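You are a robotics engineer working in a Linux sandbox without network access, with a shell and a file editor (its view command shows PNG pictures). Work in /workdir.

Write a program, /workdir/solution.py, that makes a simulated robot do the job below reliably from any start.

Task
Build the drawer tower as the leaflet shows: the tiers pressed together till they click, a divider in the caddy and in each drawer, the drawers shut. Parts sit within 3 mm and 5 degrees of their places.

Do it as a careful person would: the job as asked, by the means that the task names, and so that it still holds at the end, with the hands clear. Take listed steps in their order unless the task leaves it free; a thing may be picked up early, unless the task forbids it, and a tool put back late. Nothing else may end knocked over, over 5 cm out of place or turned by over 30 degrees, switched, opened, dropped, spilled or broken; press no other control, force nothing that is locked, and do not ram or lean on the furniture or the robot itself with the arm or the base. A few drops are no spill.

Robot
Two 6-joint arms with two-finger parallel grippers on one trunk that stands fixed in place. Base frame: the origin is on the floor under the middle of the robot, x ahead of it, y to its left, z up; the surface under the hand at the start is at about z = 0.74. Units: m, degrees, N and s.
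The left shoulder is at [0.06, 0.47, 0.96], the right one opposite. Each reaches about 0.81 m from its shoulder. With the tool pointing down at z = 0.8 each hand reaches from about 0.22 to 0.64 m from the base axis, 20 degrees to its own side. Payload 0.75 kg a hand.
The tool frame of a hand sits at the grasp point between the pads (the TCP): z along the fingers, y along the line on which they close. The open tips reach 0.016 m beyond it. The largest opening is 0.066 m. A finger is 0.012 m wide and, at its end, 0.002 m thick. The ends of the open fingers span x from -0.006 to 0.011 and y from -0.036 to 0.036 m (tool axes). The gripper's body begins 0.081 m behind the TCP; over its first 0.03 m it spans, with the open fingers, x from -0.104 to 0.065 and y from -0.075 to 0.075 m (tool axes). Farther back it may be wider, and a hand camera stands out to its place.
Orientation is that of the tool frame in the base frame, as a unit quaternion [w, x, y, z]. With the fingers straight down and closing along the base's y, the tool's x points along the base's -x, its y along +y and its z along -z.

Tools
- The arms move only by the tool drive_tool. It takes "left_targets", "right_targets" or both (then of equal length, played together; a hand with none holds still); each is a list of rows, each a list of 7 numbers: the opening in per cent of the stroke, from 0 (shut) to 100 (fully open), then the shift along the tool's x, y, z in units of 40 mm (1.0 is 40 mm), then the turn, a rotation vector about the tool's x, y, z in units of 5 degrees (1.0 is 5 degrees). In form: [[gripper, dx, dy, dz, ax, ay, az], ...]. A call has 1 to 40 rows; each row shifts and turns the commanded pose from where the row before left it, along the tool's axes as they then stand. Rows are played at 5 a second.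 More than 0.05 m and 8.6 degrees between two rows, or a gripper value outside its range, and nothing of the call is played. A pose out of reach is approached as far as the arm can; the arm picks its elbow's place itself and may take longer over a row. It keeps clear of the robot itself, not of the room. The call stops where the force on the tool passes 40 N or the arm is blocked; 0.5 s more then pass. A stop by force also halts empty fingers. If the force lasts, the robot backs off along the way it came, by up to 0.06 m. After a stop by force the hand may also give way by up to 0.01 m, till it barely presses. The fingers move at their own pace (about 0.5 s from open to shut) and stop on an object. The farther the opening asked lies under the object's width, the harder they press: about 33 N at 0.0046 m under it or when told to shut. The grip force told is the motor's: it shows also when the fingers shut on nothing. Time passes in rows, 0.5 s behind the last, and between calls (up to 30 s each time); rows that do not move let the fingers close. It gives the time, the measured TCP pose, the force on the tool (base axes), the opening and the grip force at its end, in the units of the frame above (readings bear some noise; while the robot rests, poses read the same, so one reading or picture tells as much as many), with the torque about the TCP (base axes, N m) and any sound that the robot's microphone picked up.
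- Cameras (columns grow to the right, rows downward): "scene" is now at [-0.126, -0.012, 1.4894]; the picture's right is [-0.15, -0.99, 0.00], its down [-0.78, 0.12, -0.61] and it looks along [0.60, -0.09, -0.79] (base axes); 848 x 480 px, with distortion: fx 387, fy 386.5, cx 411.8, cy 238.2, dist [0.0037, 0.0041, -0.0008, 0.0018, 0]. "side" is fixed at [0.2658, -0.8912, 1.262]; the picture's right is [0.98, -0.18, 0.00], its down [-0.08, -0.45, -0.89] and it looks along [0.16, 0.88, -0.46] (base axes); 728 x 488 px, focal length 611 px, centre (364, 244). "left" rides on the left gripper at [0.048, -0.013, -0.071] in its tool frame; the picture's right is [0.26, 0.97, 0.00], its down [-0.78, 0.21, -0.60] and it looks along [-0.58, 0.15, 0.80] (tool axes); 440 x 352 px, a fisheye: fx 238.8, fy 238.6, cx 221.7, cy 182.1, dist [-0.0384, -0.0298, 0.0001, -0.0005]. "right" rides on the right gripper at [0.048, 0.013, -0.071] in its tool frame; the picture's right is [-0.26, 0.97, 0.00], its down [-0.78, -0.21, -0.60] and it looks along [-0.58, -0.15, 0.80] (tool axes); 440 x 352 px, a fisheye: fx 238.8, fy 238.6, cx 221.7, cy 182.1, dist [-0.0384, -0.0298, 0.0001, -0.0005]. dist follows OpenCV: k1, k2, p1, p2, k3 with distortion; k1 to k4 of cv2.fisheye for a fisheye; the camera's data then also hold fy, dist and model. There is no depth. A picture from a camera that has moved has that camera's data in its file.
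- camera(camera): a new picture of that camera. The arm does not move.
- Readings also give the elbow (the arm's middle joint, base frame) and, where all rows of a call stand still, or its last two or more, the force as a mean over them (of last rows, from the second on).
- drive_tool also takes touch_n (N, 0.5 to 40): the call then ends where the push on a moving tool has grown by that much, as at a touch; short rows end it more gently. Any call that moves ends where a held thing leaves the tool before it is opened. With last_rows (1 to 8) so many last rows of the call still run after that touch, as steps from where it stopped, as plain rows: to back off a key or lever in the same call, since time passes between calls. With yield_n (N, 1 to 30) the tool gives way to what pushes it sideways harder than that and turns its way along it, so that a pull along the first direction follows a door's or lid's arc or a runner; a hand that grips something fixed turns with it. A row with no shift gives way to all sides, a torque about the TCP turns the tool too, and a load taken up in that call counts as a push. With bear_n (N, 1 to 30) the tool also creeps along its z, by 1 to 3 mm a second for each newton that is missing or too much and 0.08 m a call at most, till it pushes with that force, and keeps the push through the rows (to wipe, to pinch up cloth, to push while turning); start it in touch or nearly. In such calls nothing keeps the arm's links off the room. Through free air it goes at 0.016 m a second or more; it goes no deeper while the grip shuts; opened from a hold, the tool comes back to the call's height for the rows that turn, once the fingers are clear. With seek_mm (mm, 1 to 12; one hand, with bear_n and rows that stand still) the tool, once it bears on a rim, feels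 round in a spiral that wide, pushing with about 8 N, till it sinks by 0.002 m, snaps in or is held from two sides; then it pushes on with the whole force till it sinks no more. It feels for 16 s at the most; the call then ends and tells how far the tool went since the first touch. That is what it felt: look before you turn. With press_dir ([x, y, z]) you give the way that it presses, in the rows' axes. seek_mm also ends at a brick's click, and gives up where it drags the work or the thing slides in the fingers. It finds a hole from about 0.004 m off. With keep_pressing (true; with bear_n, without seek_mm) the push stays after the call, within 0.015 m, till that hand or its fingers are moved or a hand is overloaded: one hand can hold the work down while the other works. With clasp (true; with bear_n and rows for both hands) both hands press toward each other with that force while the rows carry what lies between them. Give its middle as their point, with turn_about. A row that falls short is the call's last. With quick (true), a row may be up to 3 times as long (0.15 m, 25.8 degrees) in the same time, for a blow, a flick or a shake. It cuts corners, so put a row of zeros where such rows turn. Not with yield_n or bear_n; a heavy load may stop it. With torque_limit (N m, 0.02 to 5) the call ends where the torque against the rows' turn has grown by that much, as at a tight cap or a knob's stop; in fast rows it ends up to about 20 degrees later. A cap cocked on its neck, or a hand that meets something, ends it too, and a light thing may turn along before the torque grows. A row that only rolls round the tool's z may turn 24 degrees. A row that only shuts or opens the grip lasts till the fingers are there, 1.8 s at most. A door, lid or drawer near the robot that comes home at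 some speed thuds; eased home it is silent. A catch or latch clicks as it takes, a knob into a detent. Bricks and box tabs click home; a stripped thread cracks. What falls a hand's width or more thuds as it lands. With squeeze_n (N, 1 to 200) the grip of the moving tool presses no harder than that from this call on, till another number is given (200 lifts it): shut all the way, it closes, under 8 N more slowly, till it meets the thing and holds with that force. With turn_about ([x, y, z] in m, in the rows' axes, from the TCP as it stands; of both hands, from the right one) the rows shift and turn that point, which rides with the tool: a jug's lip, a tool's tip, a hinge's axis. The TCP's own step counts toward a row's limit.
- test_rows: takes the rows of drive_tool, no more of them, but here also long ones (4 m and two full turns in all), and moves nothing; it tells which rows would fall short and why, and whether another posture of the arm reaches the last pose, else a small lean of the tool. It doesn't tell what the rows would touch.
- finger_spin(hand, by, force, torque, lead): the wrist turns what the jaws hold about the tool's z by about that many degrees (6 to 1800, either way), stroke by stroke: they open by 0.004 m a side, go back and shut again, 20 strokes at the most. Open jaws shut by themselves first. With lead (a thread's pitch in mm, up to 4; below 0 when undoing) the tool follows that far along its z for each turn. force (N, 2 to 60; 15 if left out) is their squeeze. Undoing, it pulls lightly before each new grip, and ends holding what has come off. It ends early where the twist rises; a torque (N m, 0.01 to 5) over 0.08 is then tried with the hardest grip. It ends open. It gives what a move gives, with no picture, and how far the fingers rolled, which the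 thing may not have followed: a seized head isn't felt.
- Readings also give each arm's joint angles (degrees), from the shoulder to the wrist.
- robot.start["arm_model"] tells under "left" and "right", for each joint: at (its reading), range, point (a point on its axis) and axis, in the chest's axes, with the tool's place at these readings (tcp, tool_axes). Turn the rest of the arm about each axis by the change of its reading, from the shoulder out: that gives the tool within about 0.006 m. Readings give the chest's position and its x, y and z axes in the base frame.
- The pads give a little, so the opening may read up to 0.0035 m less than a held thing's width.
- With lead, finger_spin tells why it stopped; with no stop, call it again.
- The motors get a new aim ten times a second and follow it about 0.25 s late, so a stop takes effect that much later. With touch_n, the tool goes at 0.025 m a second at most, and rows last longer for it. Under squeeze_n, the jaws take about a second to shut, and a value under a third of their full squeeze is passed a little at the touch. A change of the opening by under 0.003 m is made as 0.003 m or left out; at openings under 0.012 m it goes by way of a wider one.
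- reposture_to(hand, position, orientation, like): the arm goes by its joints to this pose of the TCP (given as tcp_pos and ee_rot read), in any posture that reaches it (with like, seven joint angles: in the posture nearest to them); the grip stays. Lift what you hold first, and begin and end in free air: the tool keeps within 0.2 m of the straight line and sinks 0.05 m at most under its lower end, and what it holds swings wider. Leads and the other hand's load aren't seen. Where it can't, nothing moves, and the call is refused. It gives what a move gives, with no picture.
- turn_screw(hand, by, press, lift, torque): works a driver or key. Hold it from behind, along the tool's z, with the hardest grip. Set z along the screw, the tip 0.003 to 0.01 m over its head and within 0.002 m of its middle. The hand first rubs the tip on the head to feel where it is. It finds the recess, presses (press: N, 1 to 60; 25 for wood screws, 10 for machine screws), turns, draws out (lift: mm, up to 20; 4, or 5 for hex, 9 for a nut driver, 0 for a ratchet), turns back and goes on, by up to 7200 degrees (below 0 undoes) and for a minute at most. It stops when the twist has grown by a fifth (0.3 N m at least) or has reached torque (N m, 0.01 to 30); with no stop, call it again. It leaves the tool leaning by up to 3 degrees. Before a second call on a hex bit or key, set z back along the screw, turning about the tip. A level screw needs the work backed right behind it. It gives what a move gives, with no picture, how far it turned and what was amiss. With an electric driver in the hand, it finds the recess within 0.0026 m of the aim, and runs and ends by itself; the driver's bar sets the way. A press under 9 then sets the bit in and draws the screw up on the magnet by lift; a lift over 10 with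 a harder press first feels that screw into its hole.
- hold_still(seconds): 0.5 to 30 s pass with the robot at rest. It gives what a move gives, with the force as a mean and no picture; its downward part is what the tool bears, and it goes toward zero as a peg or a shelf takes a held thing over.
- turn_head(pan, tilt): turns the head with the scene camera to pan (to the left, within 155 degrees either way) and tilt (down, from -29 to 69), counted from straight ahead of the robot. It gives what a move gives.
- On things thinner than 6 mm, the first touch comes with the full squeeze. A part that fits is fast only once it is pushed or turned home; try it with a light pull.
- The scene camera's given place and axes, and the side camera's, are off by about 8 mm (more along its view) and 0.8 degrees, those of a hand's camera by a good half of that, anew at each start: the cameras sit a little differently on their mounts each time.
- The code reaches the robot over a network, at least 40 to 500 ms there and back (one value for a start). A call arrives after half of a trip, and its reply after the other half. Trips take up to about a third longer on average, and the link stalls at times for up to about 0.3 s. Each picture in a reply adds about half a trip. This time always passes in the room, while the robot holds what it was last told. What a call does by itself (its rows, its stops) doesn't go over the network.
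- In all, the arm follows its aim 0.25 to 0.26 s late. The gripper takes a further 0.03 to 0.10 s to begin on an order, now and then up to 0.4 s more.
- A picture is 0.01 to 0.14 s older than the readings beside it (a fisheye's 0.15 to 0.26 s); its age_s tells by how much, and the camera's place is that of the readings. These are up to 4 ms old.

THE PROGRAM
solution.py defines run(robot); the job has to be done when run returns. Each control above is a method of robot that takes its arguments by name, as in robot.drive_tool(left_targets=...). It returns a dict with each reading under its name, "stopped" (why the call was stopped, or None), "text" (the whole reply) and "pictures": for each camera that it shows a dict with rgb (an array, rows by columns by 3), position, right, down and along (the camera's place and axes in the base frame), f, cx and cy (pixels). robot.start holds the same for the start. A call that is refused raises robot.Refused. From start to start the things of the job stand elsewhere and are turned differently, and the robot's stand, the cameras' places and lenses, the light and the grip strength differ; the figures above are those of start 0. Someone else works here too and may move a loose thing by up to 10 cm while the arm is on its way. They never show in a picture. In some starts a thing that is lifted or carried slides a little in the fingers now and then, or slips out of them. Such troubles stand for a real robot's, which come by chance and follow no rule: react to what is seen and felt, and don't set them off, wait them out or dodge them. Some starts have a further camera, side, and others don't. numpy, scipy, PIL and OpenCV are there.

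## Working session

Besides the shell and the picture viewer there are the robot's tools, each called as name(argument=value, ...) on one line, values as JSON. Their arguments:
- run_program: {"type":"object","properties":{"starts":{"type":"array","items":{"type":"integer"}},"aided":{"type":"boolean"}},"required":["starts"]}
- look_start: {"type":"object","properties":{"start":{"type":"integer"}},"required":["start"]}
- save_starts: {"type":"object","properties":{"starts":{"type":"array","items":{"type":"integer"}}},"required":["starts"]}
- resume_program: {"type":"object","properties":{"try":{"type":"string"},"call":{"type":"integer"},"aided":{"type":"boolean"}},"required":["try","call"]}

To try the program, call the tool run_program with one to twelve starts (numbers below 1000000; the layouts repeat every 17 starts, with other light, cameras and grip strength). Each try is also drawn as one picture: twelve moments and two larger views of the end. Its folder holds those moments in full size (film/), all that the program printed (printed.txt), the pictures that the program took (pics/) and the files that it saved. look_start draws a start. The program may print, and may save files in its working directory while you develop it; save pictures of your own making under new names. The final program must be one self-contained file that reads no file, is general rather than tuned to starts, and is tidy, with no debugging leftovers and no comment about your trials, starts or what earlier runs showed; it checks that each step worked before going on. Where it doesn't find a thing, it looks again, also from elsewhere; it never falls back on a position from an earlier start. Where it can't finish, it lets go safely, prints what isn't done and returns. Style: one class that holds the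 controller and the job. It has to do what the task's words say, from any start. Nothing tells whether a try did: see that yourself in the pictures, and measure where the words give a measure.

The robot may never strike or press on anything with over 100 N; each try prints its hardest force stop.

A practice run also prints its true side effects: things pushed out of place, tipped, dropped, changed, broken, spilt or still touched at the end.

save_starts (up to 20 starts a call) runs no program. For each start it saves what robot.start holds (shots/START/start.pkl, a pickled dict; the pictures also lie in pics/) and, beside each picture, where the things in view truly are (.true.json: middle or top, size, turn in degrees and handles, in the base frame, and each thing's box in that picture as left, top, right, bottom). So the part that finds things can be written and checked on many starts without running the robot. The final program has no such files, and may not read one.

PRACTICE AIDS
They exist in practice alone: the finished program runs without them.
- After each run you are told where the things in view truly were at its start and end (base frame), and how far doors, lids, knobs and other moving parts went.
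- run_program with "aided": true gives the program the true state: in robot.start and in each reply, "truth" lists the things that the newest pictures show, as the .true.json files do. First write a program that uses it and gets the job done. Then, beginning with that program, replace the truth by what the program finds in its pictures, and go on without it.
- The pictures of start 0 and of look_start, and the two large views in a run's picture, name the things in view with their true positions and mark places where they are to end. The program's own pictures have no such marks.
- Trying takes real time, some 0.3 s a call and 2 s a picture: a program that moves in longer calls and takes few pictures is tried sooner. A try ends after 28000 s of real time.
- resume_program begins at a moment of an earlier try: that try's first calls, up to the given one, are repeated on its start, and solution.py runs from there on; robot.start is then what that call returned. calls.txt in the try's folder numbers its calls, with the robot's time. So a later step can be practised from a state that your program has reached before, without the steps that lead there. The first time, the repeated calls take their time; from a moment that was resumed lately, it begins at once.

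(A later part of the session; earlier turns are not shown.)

```bash
cd /workdir; cat dev/src/3_belief.py dev/src/4_motion.py
```

```text
# ---------------------------------------------------------------- the controller and the job

PARTS = {'white casing': 1, 'caddy': 1, 'pink casing': 1, 'teal casing': 1, 'drawer': 3,
         'purple divider': 3, 'yellow divider': 1}
TIERS = ('white casing', 'pink casing', 'teal casing', 'caddy')
BASE = TIERS[0]
TRIES = 7
FAIR_FIT, GOOD_FIT = 0.42, 0.5
CLEAR_LEAD = 0.12              # how much better a box has to fit one way round than the other
PINCH_OPEN, ASKEW_OPEN, RELEASE_OPEN = 28 * MM, 20 * MM, 16 * MM
OUT, AJAR = 128 * MM, 22 * MM  # how far a drawer stands out before it enters, and when it is let go
SITE, LANE = np.array([[[-64, -70], [64, 78]], [[-60, -214], [60, -58]]]) * MM  # kept free, in the tower's axes
WAY_OUT = np.array([[-50, -125], [160, 125]]) * MM  # kept free where a divider is drawn out of its holder lengthwise
SLOT = {'shut drawer': np.array([1, 30.5, 43.5]) * MM, 'caddy': np.array([8, 42.5, 51]) * MM}  # y, top of ribs, rim above


class TowerBuilder:
    """Keeps a belief about the arms, cameras and parts, moves the arms by it, and does the leaflet's steps."""

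    def __init__(self, robot):
        self.robot = robot
        self.covariance = np.zeros((0, 0))
        self.nodes = {}
        self.arms = {}
        self.head = pose()
        self.home = self.site = None  # where the tower is meant to stand, and where it stands
        self.done = self.troubles = self.clicks = 0
        for hand in HANDS:
            q = self.read_joints(robot.start, hand)
            self.arms[hand] = Record(q=q, aim=q, way=np.zeros(6), slack=SLACK, grip=STROKE,
                                     opening=robot.start[f'{hand}_opening'], bias=np.zeros(12), slots=self.extend(np.r_[OFFSET, WANDER]))
            mount = inv(chain(hand, q)[0]) @ prepare(robot.start['pictures'][hand]).read
            self.add(f'{hand} camera', hand, mount, spread(4, 0.5))
        self.add('scene camera', 'head', pose(), spread(9, 0.8))

    # ------------------------------------------------------------ belief: a tree of poses with one covariance

    def extend(self, deviations):
        n = len(self.covariance)
        self.covariance = np.pad(self.covariance, (0, len(deviations)))
        self.covariance[n:, n:] = np.diag(deviations**2)
        return slice(n, n + len(deviations))

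    def add(self, name, parent, T, deviations, kind=None):
        """Enters a thing at the pose T in its parent's axes, forgetting all that was known of it."""
        slots = self.nodes[name].slots if name in self.nodes else self.extend(deviations)
        self.covariance[slots] = self.covariance[:, slots] = 0
        self.covariance[slots, slots] = np.diag(deviations**2)
        self.nodes[name] = Record(parent=parent, T=T, slots=slots, kind=KINDS.get(kind), sort=kind, sure=True, lead=1)

    def linearised(self, name):
        """A thing's pose in the base frame, and how it moves with the errors of the belief."""
        if name in self.nodes:
            node = self.nodes[name]
            T, J = self.linearised(node.parent)
            T = T @ node.T
            J[:, node.slots] += adjoint(T)
            return T, J
        J = np.zeros((6, len(self.covariance)))
        if name not in HANDS:
            return (self.head if name == 'head' else pose()), J
        arm = self.arms[name]
        T, places, axes = chain(name, arm.q + self.offsets(name))
        J[:, arm.slots] = np.tile(np.c_[np.cross(places, axes), axes].T, 2)
        return T, J

    def offsets(self, hand):
        return self.arms[hand].bias.reshape(2, 6).sum(0)

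    def place(self, name, frame=None):
        return inv(self.linearised(frame)[0]) @ self.linearised(name)[0]

    def sensitivity(self, name, frame):
        T, J = self.linearised(name)
        return adjoint(inv(T)) @ (J - self.linearised(frame)[1])

    def doubt(self, name, frame):
        H = self.sensitivity(name, frame)
        return H @ self.covariance @ H.T

    def fuse(self, name, frame, T, information, evidence=0):
        """Takes in a measurement that a thing lies at T in the axes of another."""
        H = self.sensitivity(name, frame)
        gain = self.covariance @ H.T @ np.linalg.inv(information @ self.doubt(name, frame) + np.eye(6))
        change = gain @ (information @ gap(self.place(name, frame), T) + evidence)
        self.covariance -= gain @ information @ H @ self.covariance
        self.covariance = (self.covariance + self.covariance.T) / 2
        for node in self.nodes.values():
            node.T = nudge(node.T, change[node.slots])
        for arm in self.arms.values():
            arm.bias = arm.bias + change[arm.slots]

    def assume(self, name, frame, T, deviations):
        self.fuse(name, frame, T, np.diag(deviations**-2))

    def sliding(self, name, mm, degrees):
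        """The covariance of a slide by about that much: between the pads if the thing is held, else on its seat."""
        node = self.nodes[name]
        if node.parent not in HANDS:
            return np.diag(spread(mm * np.array([1, 1, 0.05]), degrees * np.array([0.05, 0.05, 1]))**2)
        carry = adjoint(inv(node.T)) * spread(mm * np.array([1, 0.08, 1]), degrees * np.array([0.15, 1, 0.15]))
        return carry @ carry.T

    def loosen(self, name, covariance):
        slots = self.nodes[name].slots
        self.covariance[slots, slots] += covariance

    def attach(self, name, parent):
        """From now on the thing moves with this parent."""
        node, change = self.nodes[name], np.eye(len(self.covariance))
        change[node.slots] = self.sensitivity(name, parent)
        self.covariance = change @ self.covariance @ change.T
        node.T, node.parent = self.place(name, parent), parent

    def lay_flat(self, name, parent, height):
        """The thing stands level in its parent's axes, with its origin at that height."""
        self.attach(name, parent)
        self.loosen(name, np.diag(spread([1.5, 1.5, 5], [5, 5, 1.5])**2))
        T = self.nodes[name].T
        self.assume(name, parent, shift(*T[:2, 3], height) @ turn('z', heading(T)),
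                    spread([1e3, 1e3, 0.2], [0.15, 0.15, 1e3]))

    def parts(self, sort=None):
        return [name for name, node in self.nodes.items() if node.kind and sort in (None, node.sort)]

    def family(self, name):
        """A thing and all that rides on it."""
        return [name] + [part for child in self.parts() if self.nodes[child].parent == name for part in self.family(child)]

    def root(self, name):
        parent = self.nodes[name].parent
        return self.root(parent) if parent in self.parts() else name

    def held(self, holder, sort=None):
        """What a hand or a part holds, if anything."""
        return next((name for name in self.parts(sort) if self.nodes[name].parent == holder), None)

    def loose(self, sort=None):
        """The parts that stand on the board or in their holders."""
        return [name for name in self.parts(sort) if self.nodes[name].sort != 'holder'
                and self.nodes[name].parent in ('board', *self.parts('holder'))]

    def centre(self, name):
        kind = self.nodes[name].kind
        return apply(self.place(name), (kind.low + kind.high) / 2)

    def lying(self, kind, xy):
        """The likely height of a loose part at that place, and how unsure its height and tilt are."""
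        inside = (BOARD - abs(apply(inv(self.place('board')), [*xy, BOARD_TOP])[:2])).min()
        if inside > 25 * MM:
            return -kind.low[2], 0.3, 0.2
        return -kind.low[2] - BOARD_THICKNESS * np.clip(0.3 - inside / 0.1, 0, 1), 5, 4

    def suppose(self, name, sort, T, mm, degrees):
        """Enters a loose part as standing at about the place and heading of T, yet to be seen from close by."""
        height, rise, tilt = self.lying(KINDS[sort], T[:2, 3])
        self.add(name, 'board', inv(self.place('board')) @ self.level(*T[:2, 3], heading(T), height),
                 spread([mm, mm, rise], [tilt, tilt, degrees]), sort)
        self.nodes[name].sure, self.nodes[name].lead = False, 0

    def level(self, x, y, angle, height):
        """A level pose on the board, given in the base frame."""
        board = self.place('board')
        local = inv(board) @ shift(x, y, BOARD_TOP) @ turn('z', angle)
        return board @ shift(*local[:2, 3], height) @ turn('z', heading(local))

    # ------------------------------------------------------------ looking

    def snap(self, camera):
        time.sleep(0.25)  # a picture is up to that much older than its readings
        pic = prepare(self.robot.camera(camera=camera)['pictures'][camera])
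        pic.camera = f'{camera} camera'
        if camera == 'scene':
            self.head = pic.read
            return pic
        for side, back in itertools.product((-1, 1), range(0, 44, 4)):
            piece = (FINGER[back:back + 8] + [0, self.arms[camera].opening / 2, 0]) * [1, side, 1]
            outline = cv2.convexHull(project(pic, apply(self.place(camera, pic.camera), piece)).astype(np.int32))
            cv2.polylines(cv2.fillConvexPoly(pic.blind, outline, 1), [outline], True, 1, 7)
        return pic

    def calibrate(self, hand, pic):
        """Learns where a hand's camera sits from the fingertips in its picture."""
        camera = f'{hand} camera'
        mount = self.place(camera, hand)
        error, contrast = locate_fingertips(pic, mount, self.arms[hand].opening)
        if contrast > 0.22:
            tip = pose(p=TIP)
            carry = adjoint(inv(tip))
            self.fuse(hand, camera, inv(mount) @ pose(p=error), carry.T @ np.diag(spread(0.8, 1e3)**-2) @ carry)
        return contrast > 0.22

    def neighbours(self, pic, T, group):
        """The things that may hide a group which lies at T in the camera's axes."""
        seen = [(self.nodes[name].kind, self.place(name, pic.camera)) for name in self.parts() if name not in group]
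        return [(kind, place) for kind, place in seen if np.linalg.norm(place[:3, 3] - T[:3, 3]) < 0.2]

    def fit(self, pic, group, stray=0, step=pose()):
        """Fits a rigid group of things to a picture, about a step from where the first is believed to be."""
        T = self.place(group[0], pic.camera)
        covariance = self.doubt(group[0], pic.camera) + np.diag(spread(1.2, 0.8)**2) + stray
        return locate(pic, [(self.nodes[name].kind, self.place(name, group[0])) for name in group],
                      self.neighbours(pic, T, group), [T @ step], covariance)

    def orient(self, pic, name):
        """Weighs whether a box stands as believed or turned half round, and turns the belief if so."""
        node = self.nodes[name]
        if node.lead > CLEAR_LEAD or 'divider' in name:
            return
        middle = (node.kind.low + node.kind.high) / 2
        half = shift(0, middle[1]) @ turn('z', np.pi) @ shift(0, -middle[1])
        fits = [self.fit(pic, [name], step=step) for step in (pose(), half)]
        if all(fits) and max(fit.score for fit in fits) > GOOD_FIT:
            node.lead += fits[0].score - fits[1].score
        if node.lead < 0:
            node.T, node.lead = node.T @ half, -node.lead
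            carry = np.eye(len(self.covariance))
            carry[node.slots, node.slots] = adjoint(half)
            self.covariance = carry @ self.covariance @ carry.T

    def measure(self, pic, name, group=None, stray=None):
        """Fits a thing to a picture and takes the result in. Gives the fit's score, or 0 if it was not seen.

        With stray, a covariance, it is also sought that much farther from where it is believed to be.
        """
        group = group or self.family(name)
        fit, strayed = self.fit(pic, group), False
        score = fit.score if fit else 0
        good, better = (0.55, 0.12) if 'divider' in name else (0.72, 0.06)
        if stray is not None and score < good:
            wider = self.fit(pic, group, stray)
            if wider and wider.score > max(GOOD_FIT, score + better):
                fit, strayed = wider, True
        if fit is None or fit.score < FAIR_FIT:
            return 0

        def surprise():
            step = gap(self.place(name, pic.camera), fit.T)
            return step @ np.linalg.solve(fit.information @ self.doubt(name, pic.camera) + np.eye(6), fit.information @ step)

        self.surprise = surprise()
        if strayed or (stray is not None and self.nodes[name].parent in HANDS and surprise() > 25):
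            self.loosen(name, stray)
        trust = min(1, 20 / (surprise() + 1e-9))**2
        self.fuse(name, pic.camera, fit.T, trust * fit.information, trust * fit.evidence)
        return fit.score

    def see(self, pic, name):
        """Measures a part with the boxes that it belongs to, allowing for slides. Gives the score, as measure does."""
        root = self.root(name)
        if self.nodes[root].sort == 'holder':
            return self.measure(pic, name, stray=np.diag(spread([10, 3, 0], 0)**2) if self.in_slot(name) < 50 * MM else None)
        group = [part for part in self.family(root) if part == root or 'divider' not in part]
        return self.measure(pic, root, group, self.sliding(root, 6, 5))

    def expect(self, camera, name):
        """Measures a part in a new picture; if it is not there, it has to be found anew."""
        pic = self.snap(camera)
        self.orient(pic, name)
        if not self.see(pic, name):
            self.nodes[self.root(name)].sure = False
            raise RuntimeError(f'the {name} is not where it should be')

    def in_view(self, pic, name):
        """The share of a thing that is neither outside the picture nor behind the robot's fingers."""
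        points = apply(self.place(name, pic.camera), self.nodes[name].kind.coarse.points)
        return (in_sight(pic, project(pic, points)) & (points[:, 2] > 0.01)).mean()

    def inspect(self, name):
        """Looks closely at a loose thing with a hand's camera, and at its neighbours in the same picture."""
        node = self.nodes[name]
        hand = min(HANDS, key=lambda hand: np.linalg.norm(self.centre(name) - SHOULDER[hand]) + 0.25 * bool(self.held(hand)))
        for swing, elevation in ((0, 50), (35, 60), (-35, 45)):
            T, target = self.place(name), self.centre(name)
            x, y, _ = T[:3, 1] * np.sign(T[:3, 1] @ (target - SHOULDER[hand]))
            self.watch(hand, target, np.arctan2(y, x) + swing * DEG, elevation * DEG, 0.22)
            pic = self.snap(hand)
            seen = {part: apply(inv(self.place(pic.camera)), self.centre(part)) for part in self.loose()}
            for part in sorted(seen, key=lambda part: np.linalg.norm(seen[part]) + ('divider' in part)):
                distance = np.linalg.norm(seen[part])
                if part == name or (distance < 0.29 and seen[part][2] > 0.7 * distance and self.in_view(pic, part) > 0.6):
                    self.orient(pic, part)
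                    if self.see(pic, part) > (FAIR_FIT if 'divider' in part else GOOD_FIT + 0.05):
                        self.nodes[part].sure = True
< truncated lines 287-358 >
...da fit: np.linalg.norm(gap(camera @ fit.T, last)[:2]) - fit.score)[:2]:
                self.suppose(name, node.sort, camera @ fit.T, 8, 5)
                if self.inspect(name):
                    return True
            self.suppose(name, node.sort, last, 15, 12)
            if self.inspect(name):
                return True
        return False

    def review(self):
        """Looks over the board, and finds anew whatever is no longer where it was."""
        self.park()
        pic = self.snap('scene')
        for name in self.loose():
            if 'divider' not in name and self.nodes[name].sure:
                self.nodes[name].sure = self.measure(pic, name) > GOOD_FIT
        for name in self.loose():
            if not self.nodes[name].sure and not (self.inspect(name) if 'divider' in name else self.find(name)):
                raise RuntimeError(f'the {name} is nowhere to be found')

    # ------------------------------------------------------------ moving

    @staticmethod
    def read_joints(reply, hand):
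        w, x, y, z = reply[f'{hand}_ee_rot']
        return joints(hand, pose(Rotation.from_quat([x, y, z, w]).as_matrix(), reply[f'{hand}_tcp_pos']))

    def take(self, reply):
        """Takes in a reply's readings. The farther an arm has moved, the less is known of its wandering errors."""
        for hand, arm in self.arms.items():
            q = self.read_joints(reply, hand)
            arm.opening = reply[f'{hand}_opening']
            if np.linalg.norm(gap(chain(hand, q)[0], chain(hand, arm.q)[0]) / spread(0.3, 0.1)) > 1:
                kept = np.exp(-np.linalg.norm(q - arm.q) / 0.7 - 0.015)
                slots = slice(arm.slots.start + 6, arm.slots.stop)
                self.covariance[slots] *= kept
                self.covariance[:, slots] *= kept
                self.covariance[slots, slots] += np.diag((1 - kept**2) * WANDER**2)
                arm.bias[6:] *= kept
                arm.q = q
        heard = reply.get('heard') or ''
        self.clicks += heard.count('snap') - heard.count('pop')
        return reply

    def drive(self, hand, path, grip=None, **options):
        """Leads a hand through joint readings, aiming ahead of each joint by its friction. Gives the last reply.

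        With grip, the jaws go evenly to that opening on the way.
        """
        arm = self.arms[hand]
        aims, last = [arm.aim], arm.q
        for q in path:
            step = np.where(((q - last) * arm.way > 0) | (abs(q - last) > 0.06 * DEG), q - last, 0)
            way = np.where(step != 0, np.sign(step), arm.way)
            aim = aims[-1] + step + (way - arm.way) * arm.slack
            size = gap(chain(hand, aims[-1])[0], chain(hand, aim)[0]).reshape(2, 3)
            rows = int((np.linalg.norm(size, axis=1) / [0.04, 7 * DEG]).max()) + 1
            aims += list(np.linspace(aims[-1], aim, rows + 1)[1:])
            last, arm.way = last + step, way
        poses = [chain(hand, aim)[0] for aim in aims]
        grips = np.linspace(arm.grip, arm.grip if grip is None else grip, len(poses))
        rows = [np.r_[np.clip(100 * g / STROKE, 0, 100), gap(A, B) / spread(40, 5)].tolist()
                for g, A, B in zip(grips[1:], poses, poses[1:])]
        arm.aim, arm.grip = aims[-1], grips[-1]
        for i in range(0, len(rows), 40):
            reply = self.take(self.robot.drive_tool(**{f'{hand}_targets': rows[i:i + 40]}, **options))
            if reply['stopped'] or 'out of reach' in reply['text']:
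                self.resync(hand)
                break
        self.check_grips(hand, reply['stopped'] or '')
        if reply['stopped']:
            raise RuntimeError(f'the {hand} arm stopped: {reply["stopped"]}')
        return reply

    def check_grips(self, moved, stop):
        """A part that has left the fingers is taken to lie below them till it is found."""
        for hand, arm in self.arms.items():
            name = self.held(hand)
            if name and (arm.opening < 0.8 * MM or (hand == moved and 'left the tool' in stop)):
                self.suppose(name, self.nodes[name].sort, self.place(name), 15, 12)
                raise RuntimeError(f'the {name} has slipped out of the fingers')

    def resync(self, hand):
        """In free air the aim lies within friction of the readings."""
        arm = self.arms[hand]
        arm.aim = arm.q + SAG + arm.way * arm.slack

    def set_grip(self, hand, opening, rows=1, squeeze=200):
        """Moves the jaws alone. Gives the opening that they reach."""
        self.drive(hand, [self.arms[hand].q] * rows, opening, squeeze_n=squeeze)
        return self.arms[hand].opening

    def posture(self, hand, T):
        """The joint readings at which the tool truly stands at T."""
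        return joints(hand, T) - self.offsets(hand)

    def nearest_posture(self, hand, T):
        """As posture, but where a joint is at its limit the tool keeps its place and leans."""
        q, limits = self.posture(hand, T), (LOWEST - 2 * DEG, HIGHEST + 2 * DEG)
        if leeway(q) > -2 * DEG:
            return q
        return least_squares(lambda q: gap(T, chain(hand, q + self.offsets(hand))[0]) / spread(1, 10),
                             np.clip(q, LOWEST, HIGHEST), bounds=limits).x

    def glide(self, name, goal, stride=8 * MM, **options):
        """Moves a hand, or what it holds, straight to a pose."""
        hand = name if name in HANDS else self.nodes[name].parent
        start, grip = self.place(name), self.place(hand, name)
        step = gap(start, goal)
        count = int(max(np.linalg.norm(step[:3]) / stride, np.linalg.norm(step[3:]) / (3 * DEG))) + 1
        path = [self.nearest_posture(hand, nudge(start, step * k / count) @ grip) for k in range(1, count + 1)]
        return self.drive(hand, path, **options)

    def trim(self, name, goal, tolerance):
        """One move of a hand, or what it holds, to a pose close by, unless that promises nothing. Tells if it moved.

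        A small one uses only the joints that are worth it, since a joint that has to turn back does so unevenly.
        How far it then overshoots teaches its friction.
        """
        hand = name if name in HANDS else self.nodes[name].parent
        arm, error = self.arms[hand], gap(self.place(name), goal) / tolerance
        effect, tries = self.sensitivity(name, None)[:, arm.slots][:, :6] / tolerance[:, None], []
        for used in list(itertools.product((1, 0), repeat=6))[:-1]:
            A = effect * used
            step = np.linalg.solve(A.T @ A + np.eye(6) / (10 * DEG)**2, A.T @ error)
            scatter = np.where(step * arm.way < 0, 0.08 * DEG + 0.25 * arm.slack, 0.07 * DEG)
            tries.append((((error - A @ step)**2).sum() + ((A * scatter)**2).sum(), step))
        left, step = min(tries, key=lambda tried: tried[0])
        if left > 0.75 * (error**2).sum():
            return False
        q, way = np.clip(arm.q + step, LOWEST - 2 * DEG, HIGHEST + 2 * DEG), arm.way
        self.drive(hand, [q])
        overshoot = np.clip((arm.q - q) * arm.way + 0.05 * DEG, -0.4 * DEG, 0.4 * DEG) * (arm.way != way)
        arm.slack = np.clip(arm.slack - [0.1, 0.25, 0.15, 0.08, 0.08, 0.08] * overshoot, 0.2 * SLACK, 2 * SLACK)
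        return True

    def settle(self, name, goal, tolerance):
        """Brings a hand, or what it holds, within a tolerance of a pose by the readings."""
        for _ in range(4):
            if (abs(gap(self.place(name), goal)) < tolerance).all() or not self.trim(name, goal, tolerance):
                break

    def creep(self, name, goal, tolerance, stride=4 * MM):
        """Goes to a pose in short moves, each of which also takes out what the last one erred."""
        start = self.place(name)
        way = apply(inv(goal), start[:3, 3]) * (tolerance[:3] == tolerance[:3].max())
        count = int(np.linalg.norm(way) / stride + 0.5)
        for k in range(count - 1, -1, -1):
            self.trim(name, goal @ pose(p=way * k / count), tolerance)
        self.settle(name, goal, tolerance)

    def obstacles(self, arm=None, moved=None):
        """What a hand has to keep clear of: the parts that lie about, some maybe moved, and the given arm."""
        places = {name: self.place(name) for name in self.parts() if self.nodes[self.root(name)].parent not in HANDS}
        places.update(moved or {})
        blocks = [(inv(T), low, high) for name, T in places.items()
                  for low, high in zip(self.nodes[name].kind.fine.low, self.nodes[name].kind.fine.high)]
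        board = inv(self.place('board')) if 'board' in self.nodes else None
        blocks.append((pose(), [-1, -1, 0], [0.18, 1, 0.84]))
        if board is not None:
            blocks.append((board, [-0.4, BOARD[1] + 0.08, 0], [0.4, 1, 0.27]))
        frames, low, high = map(np.array, zip(*blocks))
        return Record(frames=frames, middle=(low + high) / 2, half=(high - low) / 2, board=board,
                      spheres=self.spheres(arm, self.arms[arm].q, self.arms[arm].grip) if arm else np.zeros((0, 4)))

    def spheres(self, hand, q, opening, loaded=True):
        """Spheres in the base frame that stand for an arm and what it holds."""
        T, places, _ = chain(hand, q + self.offsets(hand))
        spheres, name = hand_spheres(opening), self.held(hand)
        if name and loaded:
            points = apply(self.nodes[name].T, self.nodes[name].kind.coarse.points[::3])
            spheres = np.vstack([spheres, np.c_[points, np.zeros(len(points))]])
        return np.vstack([np.c_[apply(T, spheres[:, :3]), spheres[:, 3]], arm_spheres(places)])

    @staticmethod
    def clearance(spheres, world):
        """The least distance from the spheres to the obstacles."""
        points, radii = spheres[:, :3], spheres[:, 3]
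        local = points @ world.frames[:, :3, :3].transpose(0, 2, 1) + (world.frames[:, :3, 3] - world.middle)[:, None]
        room = np.linalg.norm(np.maximum(abs(local) - world.half[:, None], 0), axis=2).min(0)
        floor = np.full(len(points), BOARD_TOP - BOARD_THICKNESS)
        if world.board is not None:
            u, v, _ = apply(world.board, points).T
            floor[(abs(u) < BOARD[0]) & (abs(v) < BOARD[1])] = BOARD_TOP
            floor[(radii > 0) & (v > 0) & ((abs(u) > BOARD[0]) | (v > BOARD[1]))] = BOARD_TOP + 0.06
        room = np.minimum(np.minimum(room, points[:, 2] - floor), 0.66 - abs(points[:, 1]))
        if len(world.spheres):
            room = np.minimum(room, (cdist(points, world.spheres[:, :3]) - world.spheres[:, 3]).min(1) - 10 * MM)
        return (room - radii).min()

    def route(self, hand, goal, grip=None):
        """A path to a posture that keeps clear of everything, as little lifted as will do; None if there is none."""
        arm, world = self.arms[hand], self.obstacles(OTHER[hand])

        def room(q):
            return self.clearance(self.spheres(hand, q, max(arm.grip, arm.opening, grip or 0)), world)

        def lifted(q, degrees):
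            return np.clip(q + np.array([0, -1, 0, 0, 1, 0]) * degrees * DEG, LOWEST - 2 * DEG, HIGHEST + 2 * DEG)

        ends, best = [(q, room(q) - 3 * MM) for q in (arm.q, goal)], (-20 * MM, None)
        lifts = sorted(itertools.product((0, 5, 10, 18, 28), repeat=2), key=sum)
        for detour, (a, b) in itertools.product(([], [self.parking(hand)]), lifts):
            corners = [arm.q, lifted(arm.q, a), *detour, lifted(goal, b), goal]
            path = [q for p, r in zip(corners, corners[1:]) if abs(r - p).max() > 0
                    for q in np.linspace(p, r, int(np.linalg.norm((r - p) / [3, 3, 4, 7, 6, 7]) / DEG) + 2)[1:]]
            spare = np.inf
            for q in path:
                wanted = min(0.03, *(least + 0.06 * np.linalg.norm(q - end) for end, least in ends))
                spare = min(spare, (room(q) - wanted) * (1 if wanted > 25 * MM else 3))
                if spare < best[0]:
                    break
            if spare > 0:
                return path or [goal]
            if spare > best[0] + 2 * MM:
                best = spare, path
        return best[1]

    def in_free_air(self, hand):
        arm = self.arms[hand]
        return self.clearance(self.spheres(hand, arm.q, arm.opening), self.obstacles()) > 12 * MM

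    def travel(self, hand, goal, grip=None):
        """Takes a hand through free air to a posture; the other arm makes way if it must."""
        other = OTHER[hand]
        for again in range(3):
            path = self.route(hand, goal, grip)
            if (again or path is None) and not self.parked(other) and self.in_free_air(other):
                self.drive(other, self.route(other, self.parking(other)) or [self.arms[other].q])
                path = self.route(hand, goal, grip)
            if path is None:
                raise RuntimeError(f'the {hand} arm finds no free way')
            self.drive(hand, path, grip)
            if len(path) > 3:
                self.resync(hand)
            if (abs(gap(chain(hand, self.arms[hand].q)[0], chain(hand, goal)[0])) < spread(14, 4)).all():
                return
        raise RuntimeError(f'the {hand} arm does not arrive')

    @staticmethod
    def parking(hand):
        return joints(hand, shift(0.33, 0.44 * np.sign(SHOULDER[hand][1]), 1.08) @ turn('y', -15 * DEG) @ DOWN)

    def parked(self, hand):
        return abs(self.arms[hand].q - self.parking(hand)).max() < 5 * DEG

    def park(self, *hands):
        for hand in hands or HANDS:
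            if not self.parked(hand):
                self.travel(hand, self.parking(hand))

    def watch(self, hand, target, azimuth, elevation, distance, coming=()):
        """Puts a hand's camera where it sees a point from about that direction, clear of the spheres to come."""
        world = self.obstacles(OTHER[hand])
        if len(coming):
            world.spheres = coming
        mount = self.place(f'{hand} camera', hand)
        thick = world.spheres[world.spheres[:, 3] > 0]
        choices = itertools.product(range(-90, 91, 15), (0, -10, 10, 20, 30), (0, 0.025, 0.05, 0.09), range(-90, 91, 18))
        for swing, tilt, back, roll in sorted(choices, key=lambda c: np.linalg.norm(np.divide(c, (25, 12, 0.03, 90)))):
            sight = pose(p=target) @ turn('z', azimuth + swing * DEG) @ turn('y', np.pi / 2 + elevation + tilt * DEG)
            camera = sight @ shift(z=-distance - back) @ turn('z', roll * DEG + np.pi / 2) @ turn('x', -20 * DEG)
            q = self.posture(hand, camera @ inv(mount))
            if leeway(q) < 3 * DEG or any(self.clearance(self.spheres(hand, q, opening), world) < room
                                          for opening, room in ((STROKE, 0.02), (STROKE / 3, 0.01))):
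                continue
            ray = np.linspace(camera[:3, 3], target, 12)
            if (cdist(ray, thick[:, :3]) > thick[:, 3] + 0.015).all():
                return self.travel(hand, q, 0 if self.held(hand) else STROKE)
        raise RuntimeError(f'the {hand} camera finds no place to look from')
```

```bash
cd /workdir; sed -n 283,362p dev/src/3_belief.py; cat dev/src/5_handling.py
```

```text
                if part == name or (distance < 0.29 and seen[part][2] > 0.7 * distance and self.in_view(pic, part) > 0.6):
                    self.orient(pic, part)
                    if self.see(pic, part) > (FAIR_FIT if 'divider' in part else GOOD_FIT + 0.05):
                        self.nodes[part].sure = True
            if node.sure and (node.lead > CLEAR_LEAD or 'divider' in name):
                break
        return node.sure

    def detect(self, pic, sort, count):
        """The likeliest places of boxes of one sort that no known thing accounts for, as fits to a picture."""
        kind, camera = KINDS[sort], self.place(pic.camera)
        unsure = [name for name in self.loose() if not self.nodes[name].sure]
        known = [self.centre(name)[:2] for name in self.loose() if name not in unsure and 'divider' not in name]
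        mask = coloured(colour_map(pic, camera, BOARD_TOP + 0.02, self.place('board')), kind.colour)
        fits = []
        for xy in blobs(mask, 0.05, count + 4):
            height, _, tilt = self.lying(kind, xy)
            guesses = [inv(camera) @ shift(*xy, BOARD_TOP + height) @ turn('z', a) for a in np.arange(0, 360, 20) * DEG]
            if all(np.linalg.norm(xy - place) > 0.06 for place in known):
                fits.append(locate(pic, [(kind, pose())], self.neighbours(pic, guesses[0], unsure), guesses,
                                   np.diag(spread([12, 12, 3], [2 + tilt / 2] * 2 + [8])**2)))
        return sorted((fit for fit in fits if fit and fit.size > 20 and fit.score > 0.45), key=lambda fit: -fit.score)

    def enter(self, name, sort, pic, fit):
        """Enters a loose part where a fit shows it."""
        self.suppose(name, sort, self.place(pic.camera) @ fit.T, 30, 10)
        self.fuse(name, pic.camera, fit.T, fit.information / 4)

    def new_name(self, sort):
        return sort if PARTS[sort] == 1 else f'{sort} {len(self.parts(sort)) + 1}'

    def survey(self, pic):
        """Enters the boxes, and the dividers in their holders, that a picture shows and that are still wanted."""
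        missing = {sort: count - len(self.parts(sort)) for sort, count in PARTS.items() if len(self.parts(sort)) < count}
        boxes = [(fit, sort) for sort, count in missing.items() if 'divider' not in sort
                 for fit in self.detect(pic, sort, count)]
        for fit, sort in sorted(boxes, key=lambda box: -box[0].score):
            xy = (self.place(pic.camera) @ fit.T)[:2, 3]
            taken = any(np.linalg.norm(self.centre(name)[:2] - xy) < 0.075 for name in self.loose() if 'divider' not in name)
            if not taken and len(self.parts(sort)) < PARTS[sort]:
                self.enter(self.new_name(sort), sort, pic, fit)
        board = self.place('board')
        for sort in filter(lambda sort: 'divider' in sort, missing):
            colours = colour_map(pic, self.place(pic.camera), BOARD_TOP + 0.6 * KINDS[sort].high[2], board)
            for xy, angle in strips(coloured(colours, KINDS[sort].colour) * over(board, 0)):
                taken = any(np.linalg.norm(self.centre(name)[:2] - xy) < 0.025 for name in self.parts(sort))
                if not taken and len(self.parts(sort)) < PARTS[sort]:
                    name = self.new_name(sort)
                    holder = f'holder of {name}'
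                    self.add(holder, 'board', inv(board) @ self.level(*xy, angle, 0), spread([30, 30, 0.2], [0.2, 0.2, 5]), 'holder')
                    self.assume(holder, pic.camera, self.place(holder, pic.camera), spread([4, 4, 1e3], 1e3))
                    self.add(name, holder, pose(), spread([0.5, 0.3, 0.2], [1, 0.2, 0.3]), sort)
                    self.nodes[name].sure = False

    def overviews(self):
        """Pictures of the work: from the head, and then from each hand over its half of the board."""
        self.park()
        yield self.snap('scene')
        for hand, side in zip(HANDS, (-1, 1)):
            self.watch(hand, apply(self.place('board'), [side * 0.17, 0, 0]), side * 40 * DEG, 65 * DEG, 0.36)
            yield self.snap(hand)
            self.park()

    def find(self, name):
        """Seeks a box that has been moved or has fallen, first in overviews and then where it was last."""
        node, last = self.nodes[name], self.place(name)
        if (len(self.family(name)) > 1 or node.T[2, 3] > TIER) and self.inspect(name):
            return True
        if len(self.family(name)) > 1:
            self.park()
            self.measure(self.snap('scene'), name, stray=self.sliding(name, 50, 10))
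            return self.inspect(name)
        for pic in self.overviews():
            camera = self.place(pic.camera)
            fits = self.detect(pic, node.sort, PARTS[node.sort])
            for fit in sorted(fits, key=lambda fit: np.linalg.norm(gap(camera @ fit.T, last)[:2]) - fit.score)[:2]:
                self.suppose(name, node.sort, camera @ fit.T, 8, 5)
                if self.inspect(name):
                    return True
            self.suppose(name, node.sort, last, 15, 12)

    # ------------------------------------------------------------ taking and putting

    def all_grips(self, name, hands=HANDS):
        """The pinches of a part's walls: the tool's pose in the part's axes as it takes it, and as it then holds it.

        A divider too far off for a square pinch is taken askew by its very top, and comes square as it leaves its slot.
        """
        node, choices = self.nodes[name], []
        for rank, (x, y, rim, along) in enumerate(node.kind.walls):
            cants = range(-35, 36, 7) if 'divider' in name and rank == 0 else (0,)
            for hand, flip, lean, cant in itertools.product(hands, (0, 180), (0, -10, 10, -20, 20, -30, 30, -40, 40), cants):
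                askew = cant != 0
                depth = 8 if askew else 11 if node.sort == 'purple divider' else 21
                pinch = shift(x * MM, y * MM, (rim - depth / 2) * MM) @ turn('z', (along + flip) * DEG)
                tool = shift(z=-depth / 2 * MM) @ turn('y', lean * DEG) @ DOWN @ pose(p=-TIP)
                choices.append(Record(hand=hand, hold=pinch @ tool, take=pinch @ turn('x', cant * DEG) @ tool,
                                      askew=askew, opening=ASKEW_OPEN if askew else PINCH_OPEN,
                                      cost=0.15 * min(rank, 3) + (lean / 30)**2 + 2.4 * askew + (cant / 25)**2))
        return choices

    def usable(self, name, T, choices, taking=False, limit=None):
        """Those grips that an arm reaches, clear of all else, when the part is at T; the best first."""
        world, fit = self.obstacles(None, moved={name: T}), []
        for choice in sorted(choices, key=lambda choice: choice.cost):
            q = self.posture(choice.hand, T @ (choice.take if taking else choice.hold))
            if leeway(q) < (0 if taking else 4 * DEG):
                continue
            openings = (choice.opening if taking else RELEASE_OPEN,) + (() if 'divider' in name else (10 * MM,))
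            room = [self.clearance(self.spheres(choice.hand, q, opening, False), world) for opening in openings]
            if min(room) > 2 * MM:
                cost = choice.cost + (max(0, 55 * DEG - q[2]) / (25 * DEG))**2 + max(0, 1 - room[0] / (6 * MM))
                fit.append(Record(**{**vars(choice), 'cost': cost + 0.3 * (q[5] / np.pi)**2}))
                if len(fit) == limit:
                    break
        return sorted(fit, key=lambda choice: choice.cost)

    def approach(self, name, wanted):
        """Brings open fingers over the best of the wanted grips, looking at the part on the way. Gives that grip."""
        choice = None
        for back in (70 * MM, 32 * MM, 32 * MM, 32 * MM):
            options = self.usable(name, self.place(name), wanted, True, 40)
            if not options:
                raise RuntimeError(f'there is no way to take the {name}')
            choice = next((c for c in options if choice and c.hand == choice.hand and c.take is choice.take), options[0])
            goal = self.place(name) @ choice.take
            if np.linalg.norm((goal - self.place(OTHER[choice.hand]))[:3, 3]) < 0.35:
                self.park(OTHER[choice.hand])
            self.travel(choice.hand, self.posture(choice.hand, goal @ shift(z=-back)), STROKE)
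            self.expect(choice.hand, name)
            if back < 50 * MM and (abs(gap(goal, self.place(name) @ choice.take)) < spread(8, 6)).all():
                return choice
        raise RuntimeError(f'the {name} does not stay in place')

    def pinch(self, name, wanted):
        """Shuts the fingers on a part in the best of the wanted grips. Gives that grip as it has turned out."""
        choice = self.approach(name, wanted)
        hand, goal = choice.hand, self.place(name) @ choice.take
        self.glide(hand, goal @ shift(z=-26 * MM), grip=choice.opening)
        self.glide(hand, goal @ shift(z=-7 * MM))
        self.creep(hand, goal, spread([2, 1.5, 2.01], 2))
        for _ in range(3):
            error = gap(goal, self.place(hand)) * [1, 0, 1, 0, 1, 0]
            opening = self.set_grip(hand, 0, squeeze=3 if choice.askew else 200)
            if 0.8 * MM < opening < (14 if choice.askew else 9) * MM:
                choice.hold = nudge(choice.hold, error)
                return choice
            self.set_grip(hand, PINCH_OPEN)
            if opening < 14 * MM or 'divider' not in name:
                break
            self.settle(hand, shift(z=5 * MM) @ self.place(hand), spread(1.5, 2))  # they have caught the holder
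        self.nodes[name].sure = False
        raise RuntimeError(f'the fingers have missed the {name}')

    def pick(self, name, wanted):
        """Takes a part by the best of the wanted grips and lifts it."""
        choice = self.pinch(name, wanted)
        hand, up = choice.hand, self.place(name)[:3, 2]
        if choice.askew:
            self.draw_out(name, hand)
        self.add(name, hand, inv(choice.hold), spread(0.2, 0.2), self.nodes[name].sort)
        self.loosen(name, self.sliding(name, *((7, 7) if choice.askew else (2, 2.5))))
        self.glide(hand, pose(p=up * 20 * MM) @ self.place(hand), 3 * MM)
        self.glide(hand, shift(z=25 * MM) @ self.place(hand) @ shift(z=-10 * MM))
        if choice.askew:
            self.measure(self.snap(hand), name)

    def way_out(self, name):
        """The pose of a divider's holder, turned so that x points away from the board's middle."""
        holder = self.nodes[self.nodes[name].parent].T
        return self.place('board') @ holder @ turn('z', np.pi * (holder[0, 0] * holder[0, 3] < 0))

    def in_slot(self, name):
        """How much of a divider's length is in its holder."""
        return self.nodes[name].kind.high[0] + HALF_HOLDER - (inv(self.way_out(name)) @ self.place(name))[0, 3]

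    def draw_out(self, name, hand):
        """Draws a divider that is pinched askew out of the end of its slot, in which it would jam if lifted."""
        start, way, stroke = self.place(hand), self.way_out(name)[:3, 0], self.in_slot(name) + 14 * MM
        self.nodes[name].sure = False
        for _ in range(int(stroke / (6 * MM)) + 8):
            gone = (self.place(hand) - start)[:3, 3] @ way
            if gone > stroke:
                return self.set_grip(hand, 0)
            self.glide(hand, pose(p=way * (gone + 8 * MM)) @ start, 4 * MM)
        self.set_grip(hand, ASKEW_OPEN)
        raise RuntimeError(f'the {name} does not come out of its holder')

    def prod(self, name, spot, way, distance):
        """Pushes a part that far with the left hand's shut fingertips, at a spot and along a way given in its axes.

        Tells whether the hand could get there.
        """
        hand, here, run_up = 'left', self.place(name), 9 * MM
        pushed = here @ pose(p=way * distance) @ inv(here)
        before, after = self.obstacles(), self.obstacles(moved={part: pushed @ self.place(part) for part in self.family(name)})

        def tool(progress, up=0):
            T = pose(axes) @ pose(p=-TIP) @ shift(z=6 * MM)
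            fingers = apply(T, np.vstack([FINGER, FINGER * [1, -1, 1]]))
            lead = (fingers[fingers[:, 2] < 5 * MM] @ way).max()
            return self.place(name) @ pose(p=spot + way * (progress - lead)) @ T @ shift(z=-up)

        def free(T, opening, world):
            q = self.posture(hand, T)
            return leeway(q) > ease * DEG and q[2] > LOWEST[2] + 5 * ease * DEG \
                and self.clearance(self.spheres(hand, q, opening), world) > 4 * MM

        for ease, lean, azimuth, roll in itertools.product((2, 0, -2), range(0, 70, 4), range(0, 360, 10), range(0, 360, 90)):
            z = -(turn('z', azimuth * DEG) @ turn('y', lean * DEG))[:3, 2]
            x = unit(np.cross(way, z))
            axes = np.c_[x, np.cross(z, x), z] @ turn('z', roll * DEG)[:3, :3]
            if free(tool(-run_up), 0, before) and free(tool(distance - run_up), 0, after) \
                    and free(tool(-run_up, 30 * MM), STROKE, before):
                break
        else:
            return False
        self.travel(hand, self.posture(hand, tool(-run_up, 30 * MM)), STROKE)
        if 'divider' in name:
            self.expect(hand, name)
        self.set_grip(hand, 0)
        self.glide(hand, tool(-run_up, 4 * MM))
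        self.settle(hand, tool(-run_up), spread(2, 1.5))
        for progress in np.linspace(0, distance, int(distance / (14 * MM)) + 2):
            self.glide(hand, tool(progress), 4 * MM)
        self.glide(hand, tool(distance - run_up, 4 * MM))
        self.withdraw(hand, 35 * MM)
        self.nodes[name].T = self.nodes[name].T @ pose(p=way * distance)
        self.loosen(name, np.diag(spread(0.5 + 5 * abs(way), [1, 0.1, 2])**2))
        return True

    def release(self, name, parent, height):
        """Lets go of a part that stands at that height in its new parent's axes, and draws the hand away."""
        hand = self.nodes[name].parent
        self.lay_flat(name, parent, height)
        self.set_grip(hand, RELEASE_OPEN)
        self.withdraw(hand)

    def withdraw(self, hand, distance=50 * MM):
        self.glide(hand, self.place(hand) @ shift(z=-distance), 10 * MM)
        self.resync(hand)

    def put(self, name, T):
        """Sets a held box down on the board."""
        hand = self.nodes[name].parent
        self.travel(hand, self.posture(hand, T @ shift(z=30 * MM) @ self.place(hand, name)))
        self.settle(name, T @ shift(z=14 * MM), spread([3, 3, 4], 1.5))
        self.glide(name, T @ shift(z=-4 * MM), 4 * MM)
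        self.release(name, 'board', -self.nodes[name].kind.low[2])
        self.set_grip(hand, STROKE)
        self.expect(hand, name)

    def footprints(self, names):
        return {name: apply(self.place(name), self.nodes[name].kind.coarse.points) for name in names}

    @staticmethod
    def within(points, T, low, high):
        local = apply(inv(T), points)[:, :2]
        return ((local > low) & (local < high)).all(1).any()

    def on_board(self, T, margin):
        return (abs(apply(inv(self.place('board')), T[:3, 3])[:2]) < BOARD - margin).all()

    def free_places(self, name, zones=()):
        """Level poses for a box on free places of the board, off the tower's site and these zones; the handiest first."""
        kind, here, board = self.nodes[name].kind, self.place(name), self.place('board')
        taken = [points[::4] for points in self.footprints(set(self.parts()) - set(self.family(name))).values()]
        taken += [apply(T, lattice(low + 5 * MM, high - 5 * MM, 0.02)) for T, (low, high) in [(self.site, SITE), *zones]]
        spots = apply(board, lattice(0.03 - BOARD, BOARD - 0.03, 0.012))
        reach = cdist(spots[:, :2], [SHOULDER[hand][:2] for hand in HANDS]).min(1)
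        inside = (BOARD - abs(apply(inv(board), spots)[:, :2])).min(1)
        cost = np.linalg.norm(spots - here[:3, 3], axis=1) + 3 * np.maximum(0, reach - 0.48) + 3 * np.maximum(0, 0.06 - inside)
        places = []
        for angle in np.arange(0, 360, 15) * DEG:
            axes = turn('z', angle)[:3, :2]
            low, high = (spots @ axes + end[:2] for end in (kind.low, kind.high))
            room = np.maximum(low[:, None] - np.vstack(taken) @ axes, np.vstack(taken) @ axes - high[:, None]).max(2).min(1)
            swing = abs((angle - heading(here) + np.pi) % (2 * np.pi) - np.pi)
            total = cost + 0.03 * swing + 15 * np.maximum(0, 18 * MM - room)
            places += [(total[k], *spots[k, :2], angle) for k in np.flatnonzero(room > 6 * MM)]
        return (self.level(*place[1:], -kind.low[2]) for place in sorted(places))

    def relocate(self, name, wanted, zones=()):
        """Puts a box on a free place, if it can be on one where one of the wanted grips takes it."""
        now = self.usable(name, self.place(name), self.all_grips(name), True)
        places = list(self.free_places(name, zones)) if now else []
        for T in itertools.chain((T for T in places if self.usable(name, T, wanted, True, 1)), places):
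            both = self.usable(name, T, now, limit=12)
            if both:
                self.pick(name, both)
                return self.put(name, T)
        raise RuntimeError(f'there is no way to bring the {name} to a free place')

    def present_grip(self, name):
        hand = self.nodes[name].parent
        return [Record(hand=hand, hold=self.place(hand, name), cost=0)]

    def set_down(self, name):
        for T in self.free_places(name):
            if self.usable(name, T, self.present_grip(name)):
                return self.put(name, T)
        raise RuntimeError(f'there is no free place for the {name}')

    def grips_for(self, name, uses, hands=HANDS):
        choices = self.all_grips(name, hands)
        for T in uses:
            choices = self.usable(name, T, choices)
        return choices

    def fetch(self, name, uses, hands=HANDS):
        """Gets a box into a grip that will do at all the poses where it is to be used."""
        if self.nodes[name].parent in HANDS:
            if self.nodes[name].parent in hands and all(self.usable(name, T, self.present_grip(name)) for T in uses):
                return
            self.set_down(name)
        wanted = self.grips_for(name, uses, hands)
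        if not self.usable(name, self.place(name), wanted, True, 1):
            self.relocate(name, wanted)
        self.pick(name, wanted)

    # ------------------------------------------------------------ fitting one part to another

    def spectate(self, name, target, poses, view):
        """Sets the other hand's camera to watch a held part, out of its way to these poses on the target.

        The view is (focus, azimuth, elevation, distance) in the target's axes.
        """
        hand, T = self.nodes[name].parent, self.place(target)
        postures = [self.posture(hand, T @ local @ self.place(hand, name)) for local in poses]
        coming = np.vstack([self.spheres(hand, q, RELEASE_OPEN) for q in postures])
        focus, azimuth, elevation, distance = view
        azimuth += (0, 20, -20)[self.troubles % 3]
        self.watch(OTHER[hand], apply(T, focus), heading(T) + azimuth * DEG, elevation * DEG, distance, coming)

    def bring(self, name, target, poses, view, own=False):
        """Brings a held part to the first of its poses on the target, with the other hand's camera watching."""
        hand = self.nodes[name].parent
        self.spectate(name, target, poses, view)
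        self.expect(OTHER[hand], target)
        self.travel(hand, self.posture(hand, self.place(target) @ poses[0] @ self.place(hand, name)))
        self.loosen(name, self.sliding(name, 1, 1))
        self.observe(name, target, own)

    def observe(self, name, target, own=False):
        """Measures a held part and its target together. Gives the part's pose in the target's axes."""
        hand, seen = self.nodes[name].parent, set()
        parts = (name,) if self.covers(name, target) else (target, name)
        for camera in (OTHER[hand], hand)[:1 + own]:
            pic = self.snap(camera)
            self.loosen(name, self.sliding(name, 0.15, 0.15))
            seen |= {part for part in parts if self.see(pic, part)}
        for part in set(parts) - seen:
            raise RuntimeError(f'the {part} is not where it should be')
        return self.place(name, target)

    def covers(self, name, target):
        """Tells whether a tier hangs so close over another that it hides the rim."""
        return name in TIERS and self.place(name, target)[2, 3] < TIER + 60 * MM

    def align(self, name, target, local, tolerance, own=False):
        """Moves a held part till the cameras show it at a pose on its target."""
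        for _ in range(3):
            self.creep(name, self.place(target) @ local, tolerance)
            self.observe(name, target, own)
            if (abs(gap(self.place(name, target), local)) < 2.5 * tolerance).all():
                break

    def touched(self, name, target):
        """After a contact both the held part and the tower may have given way."""
        root = self.root(target)
        self.loosen(name, self.sliding(name, 0.7, 1))
        self.loosen(root, self.sliding(root, 1.5, 1))
```

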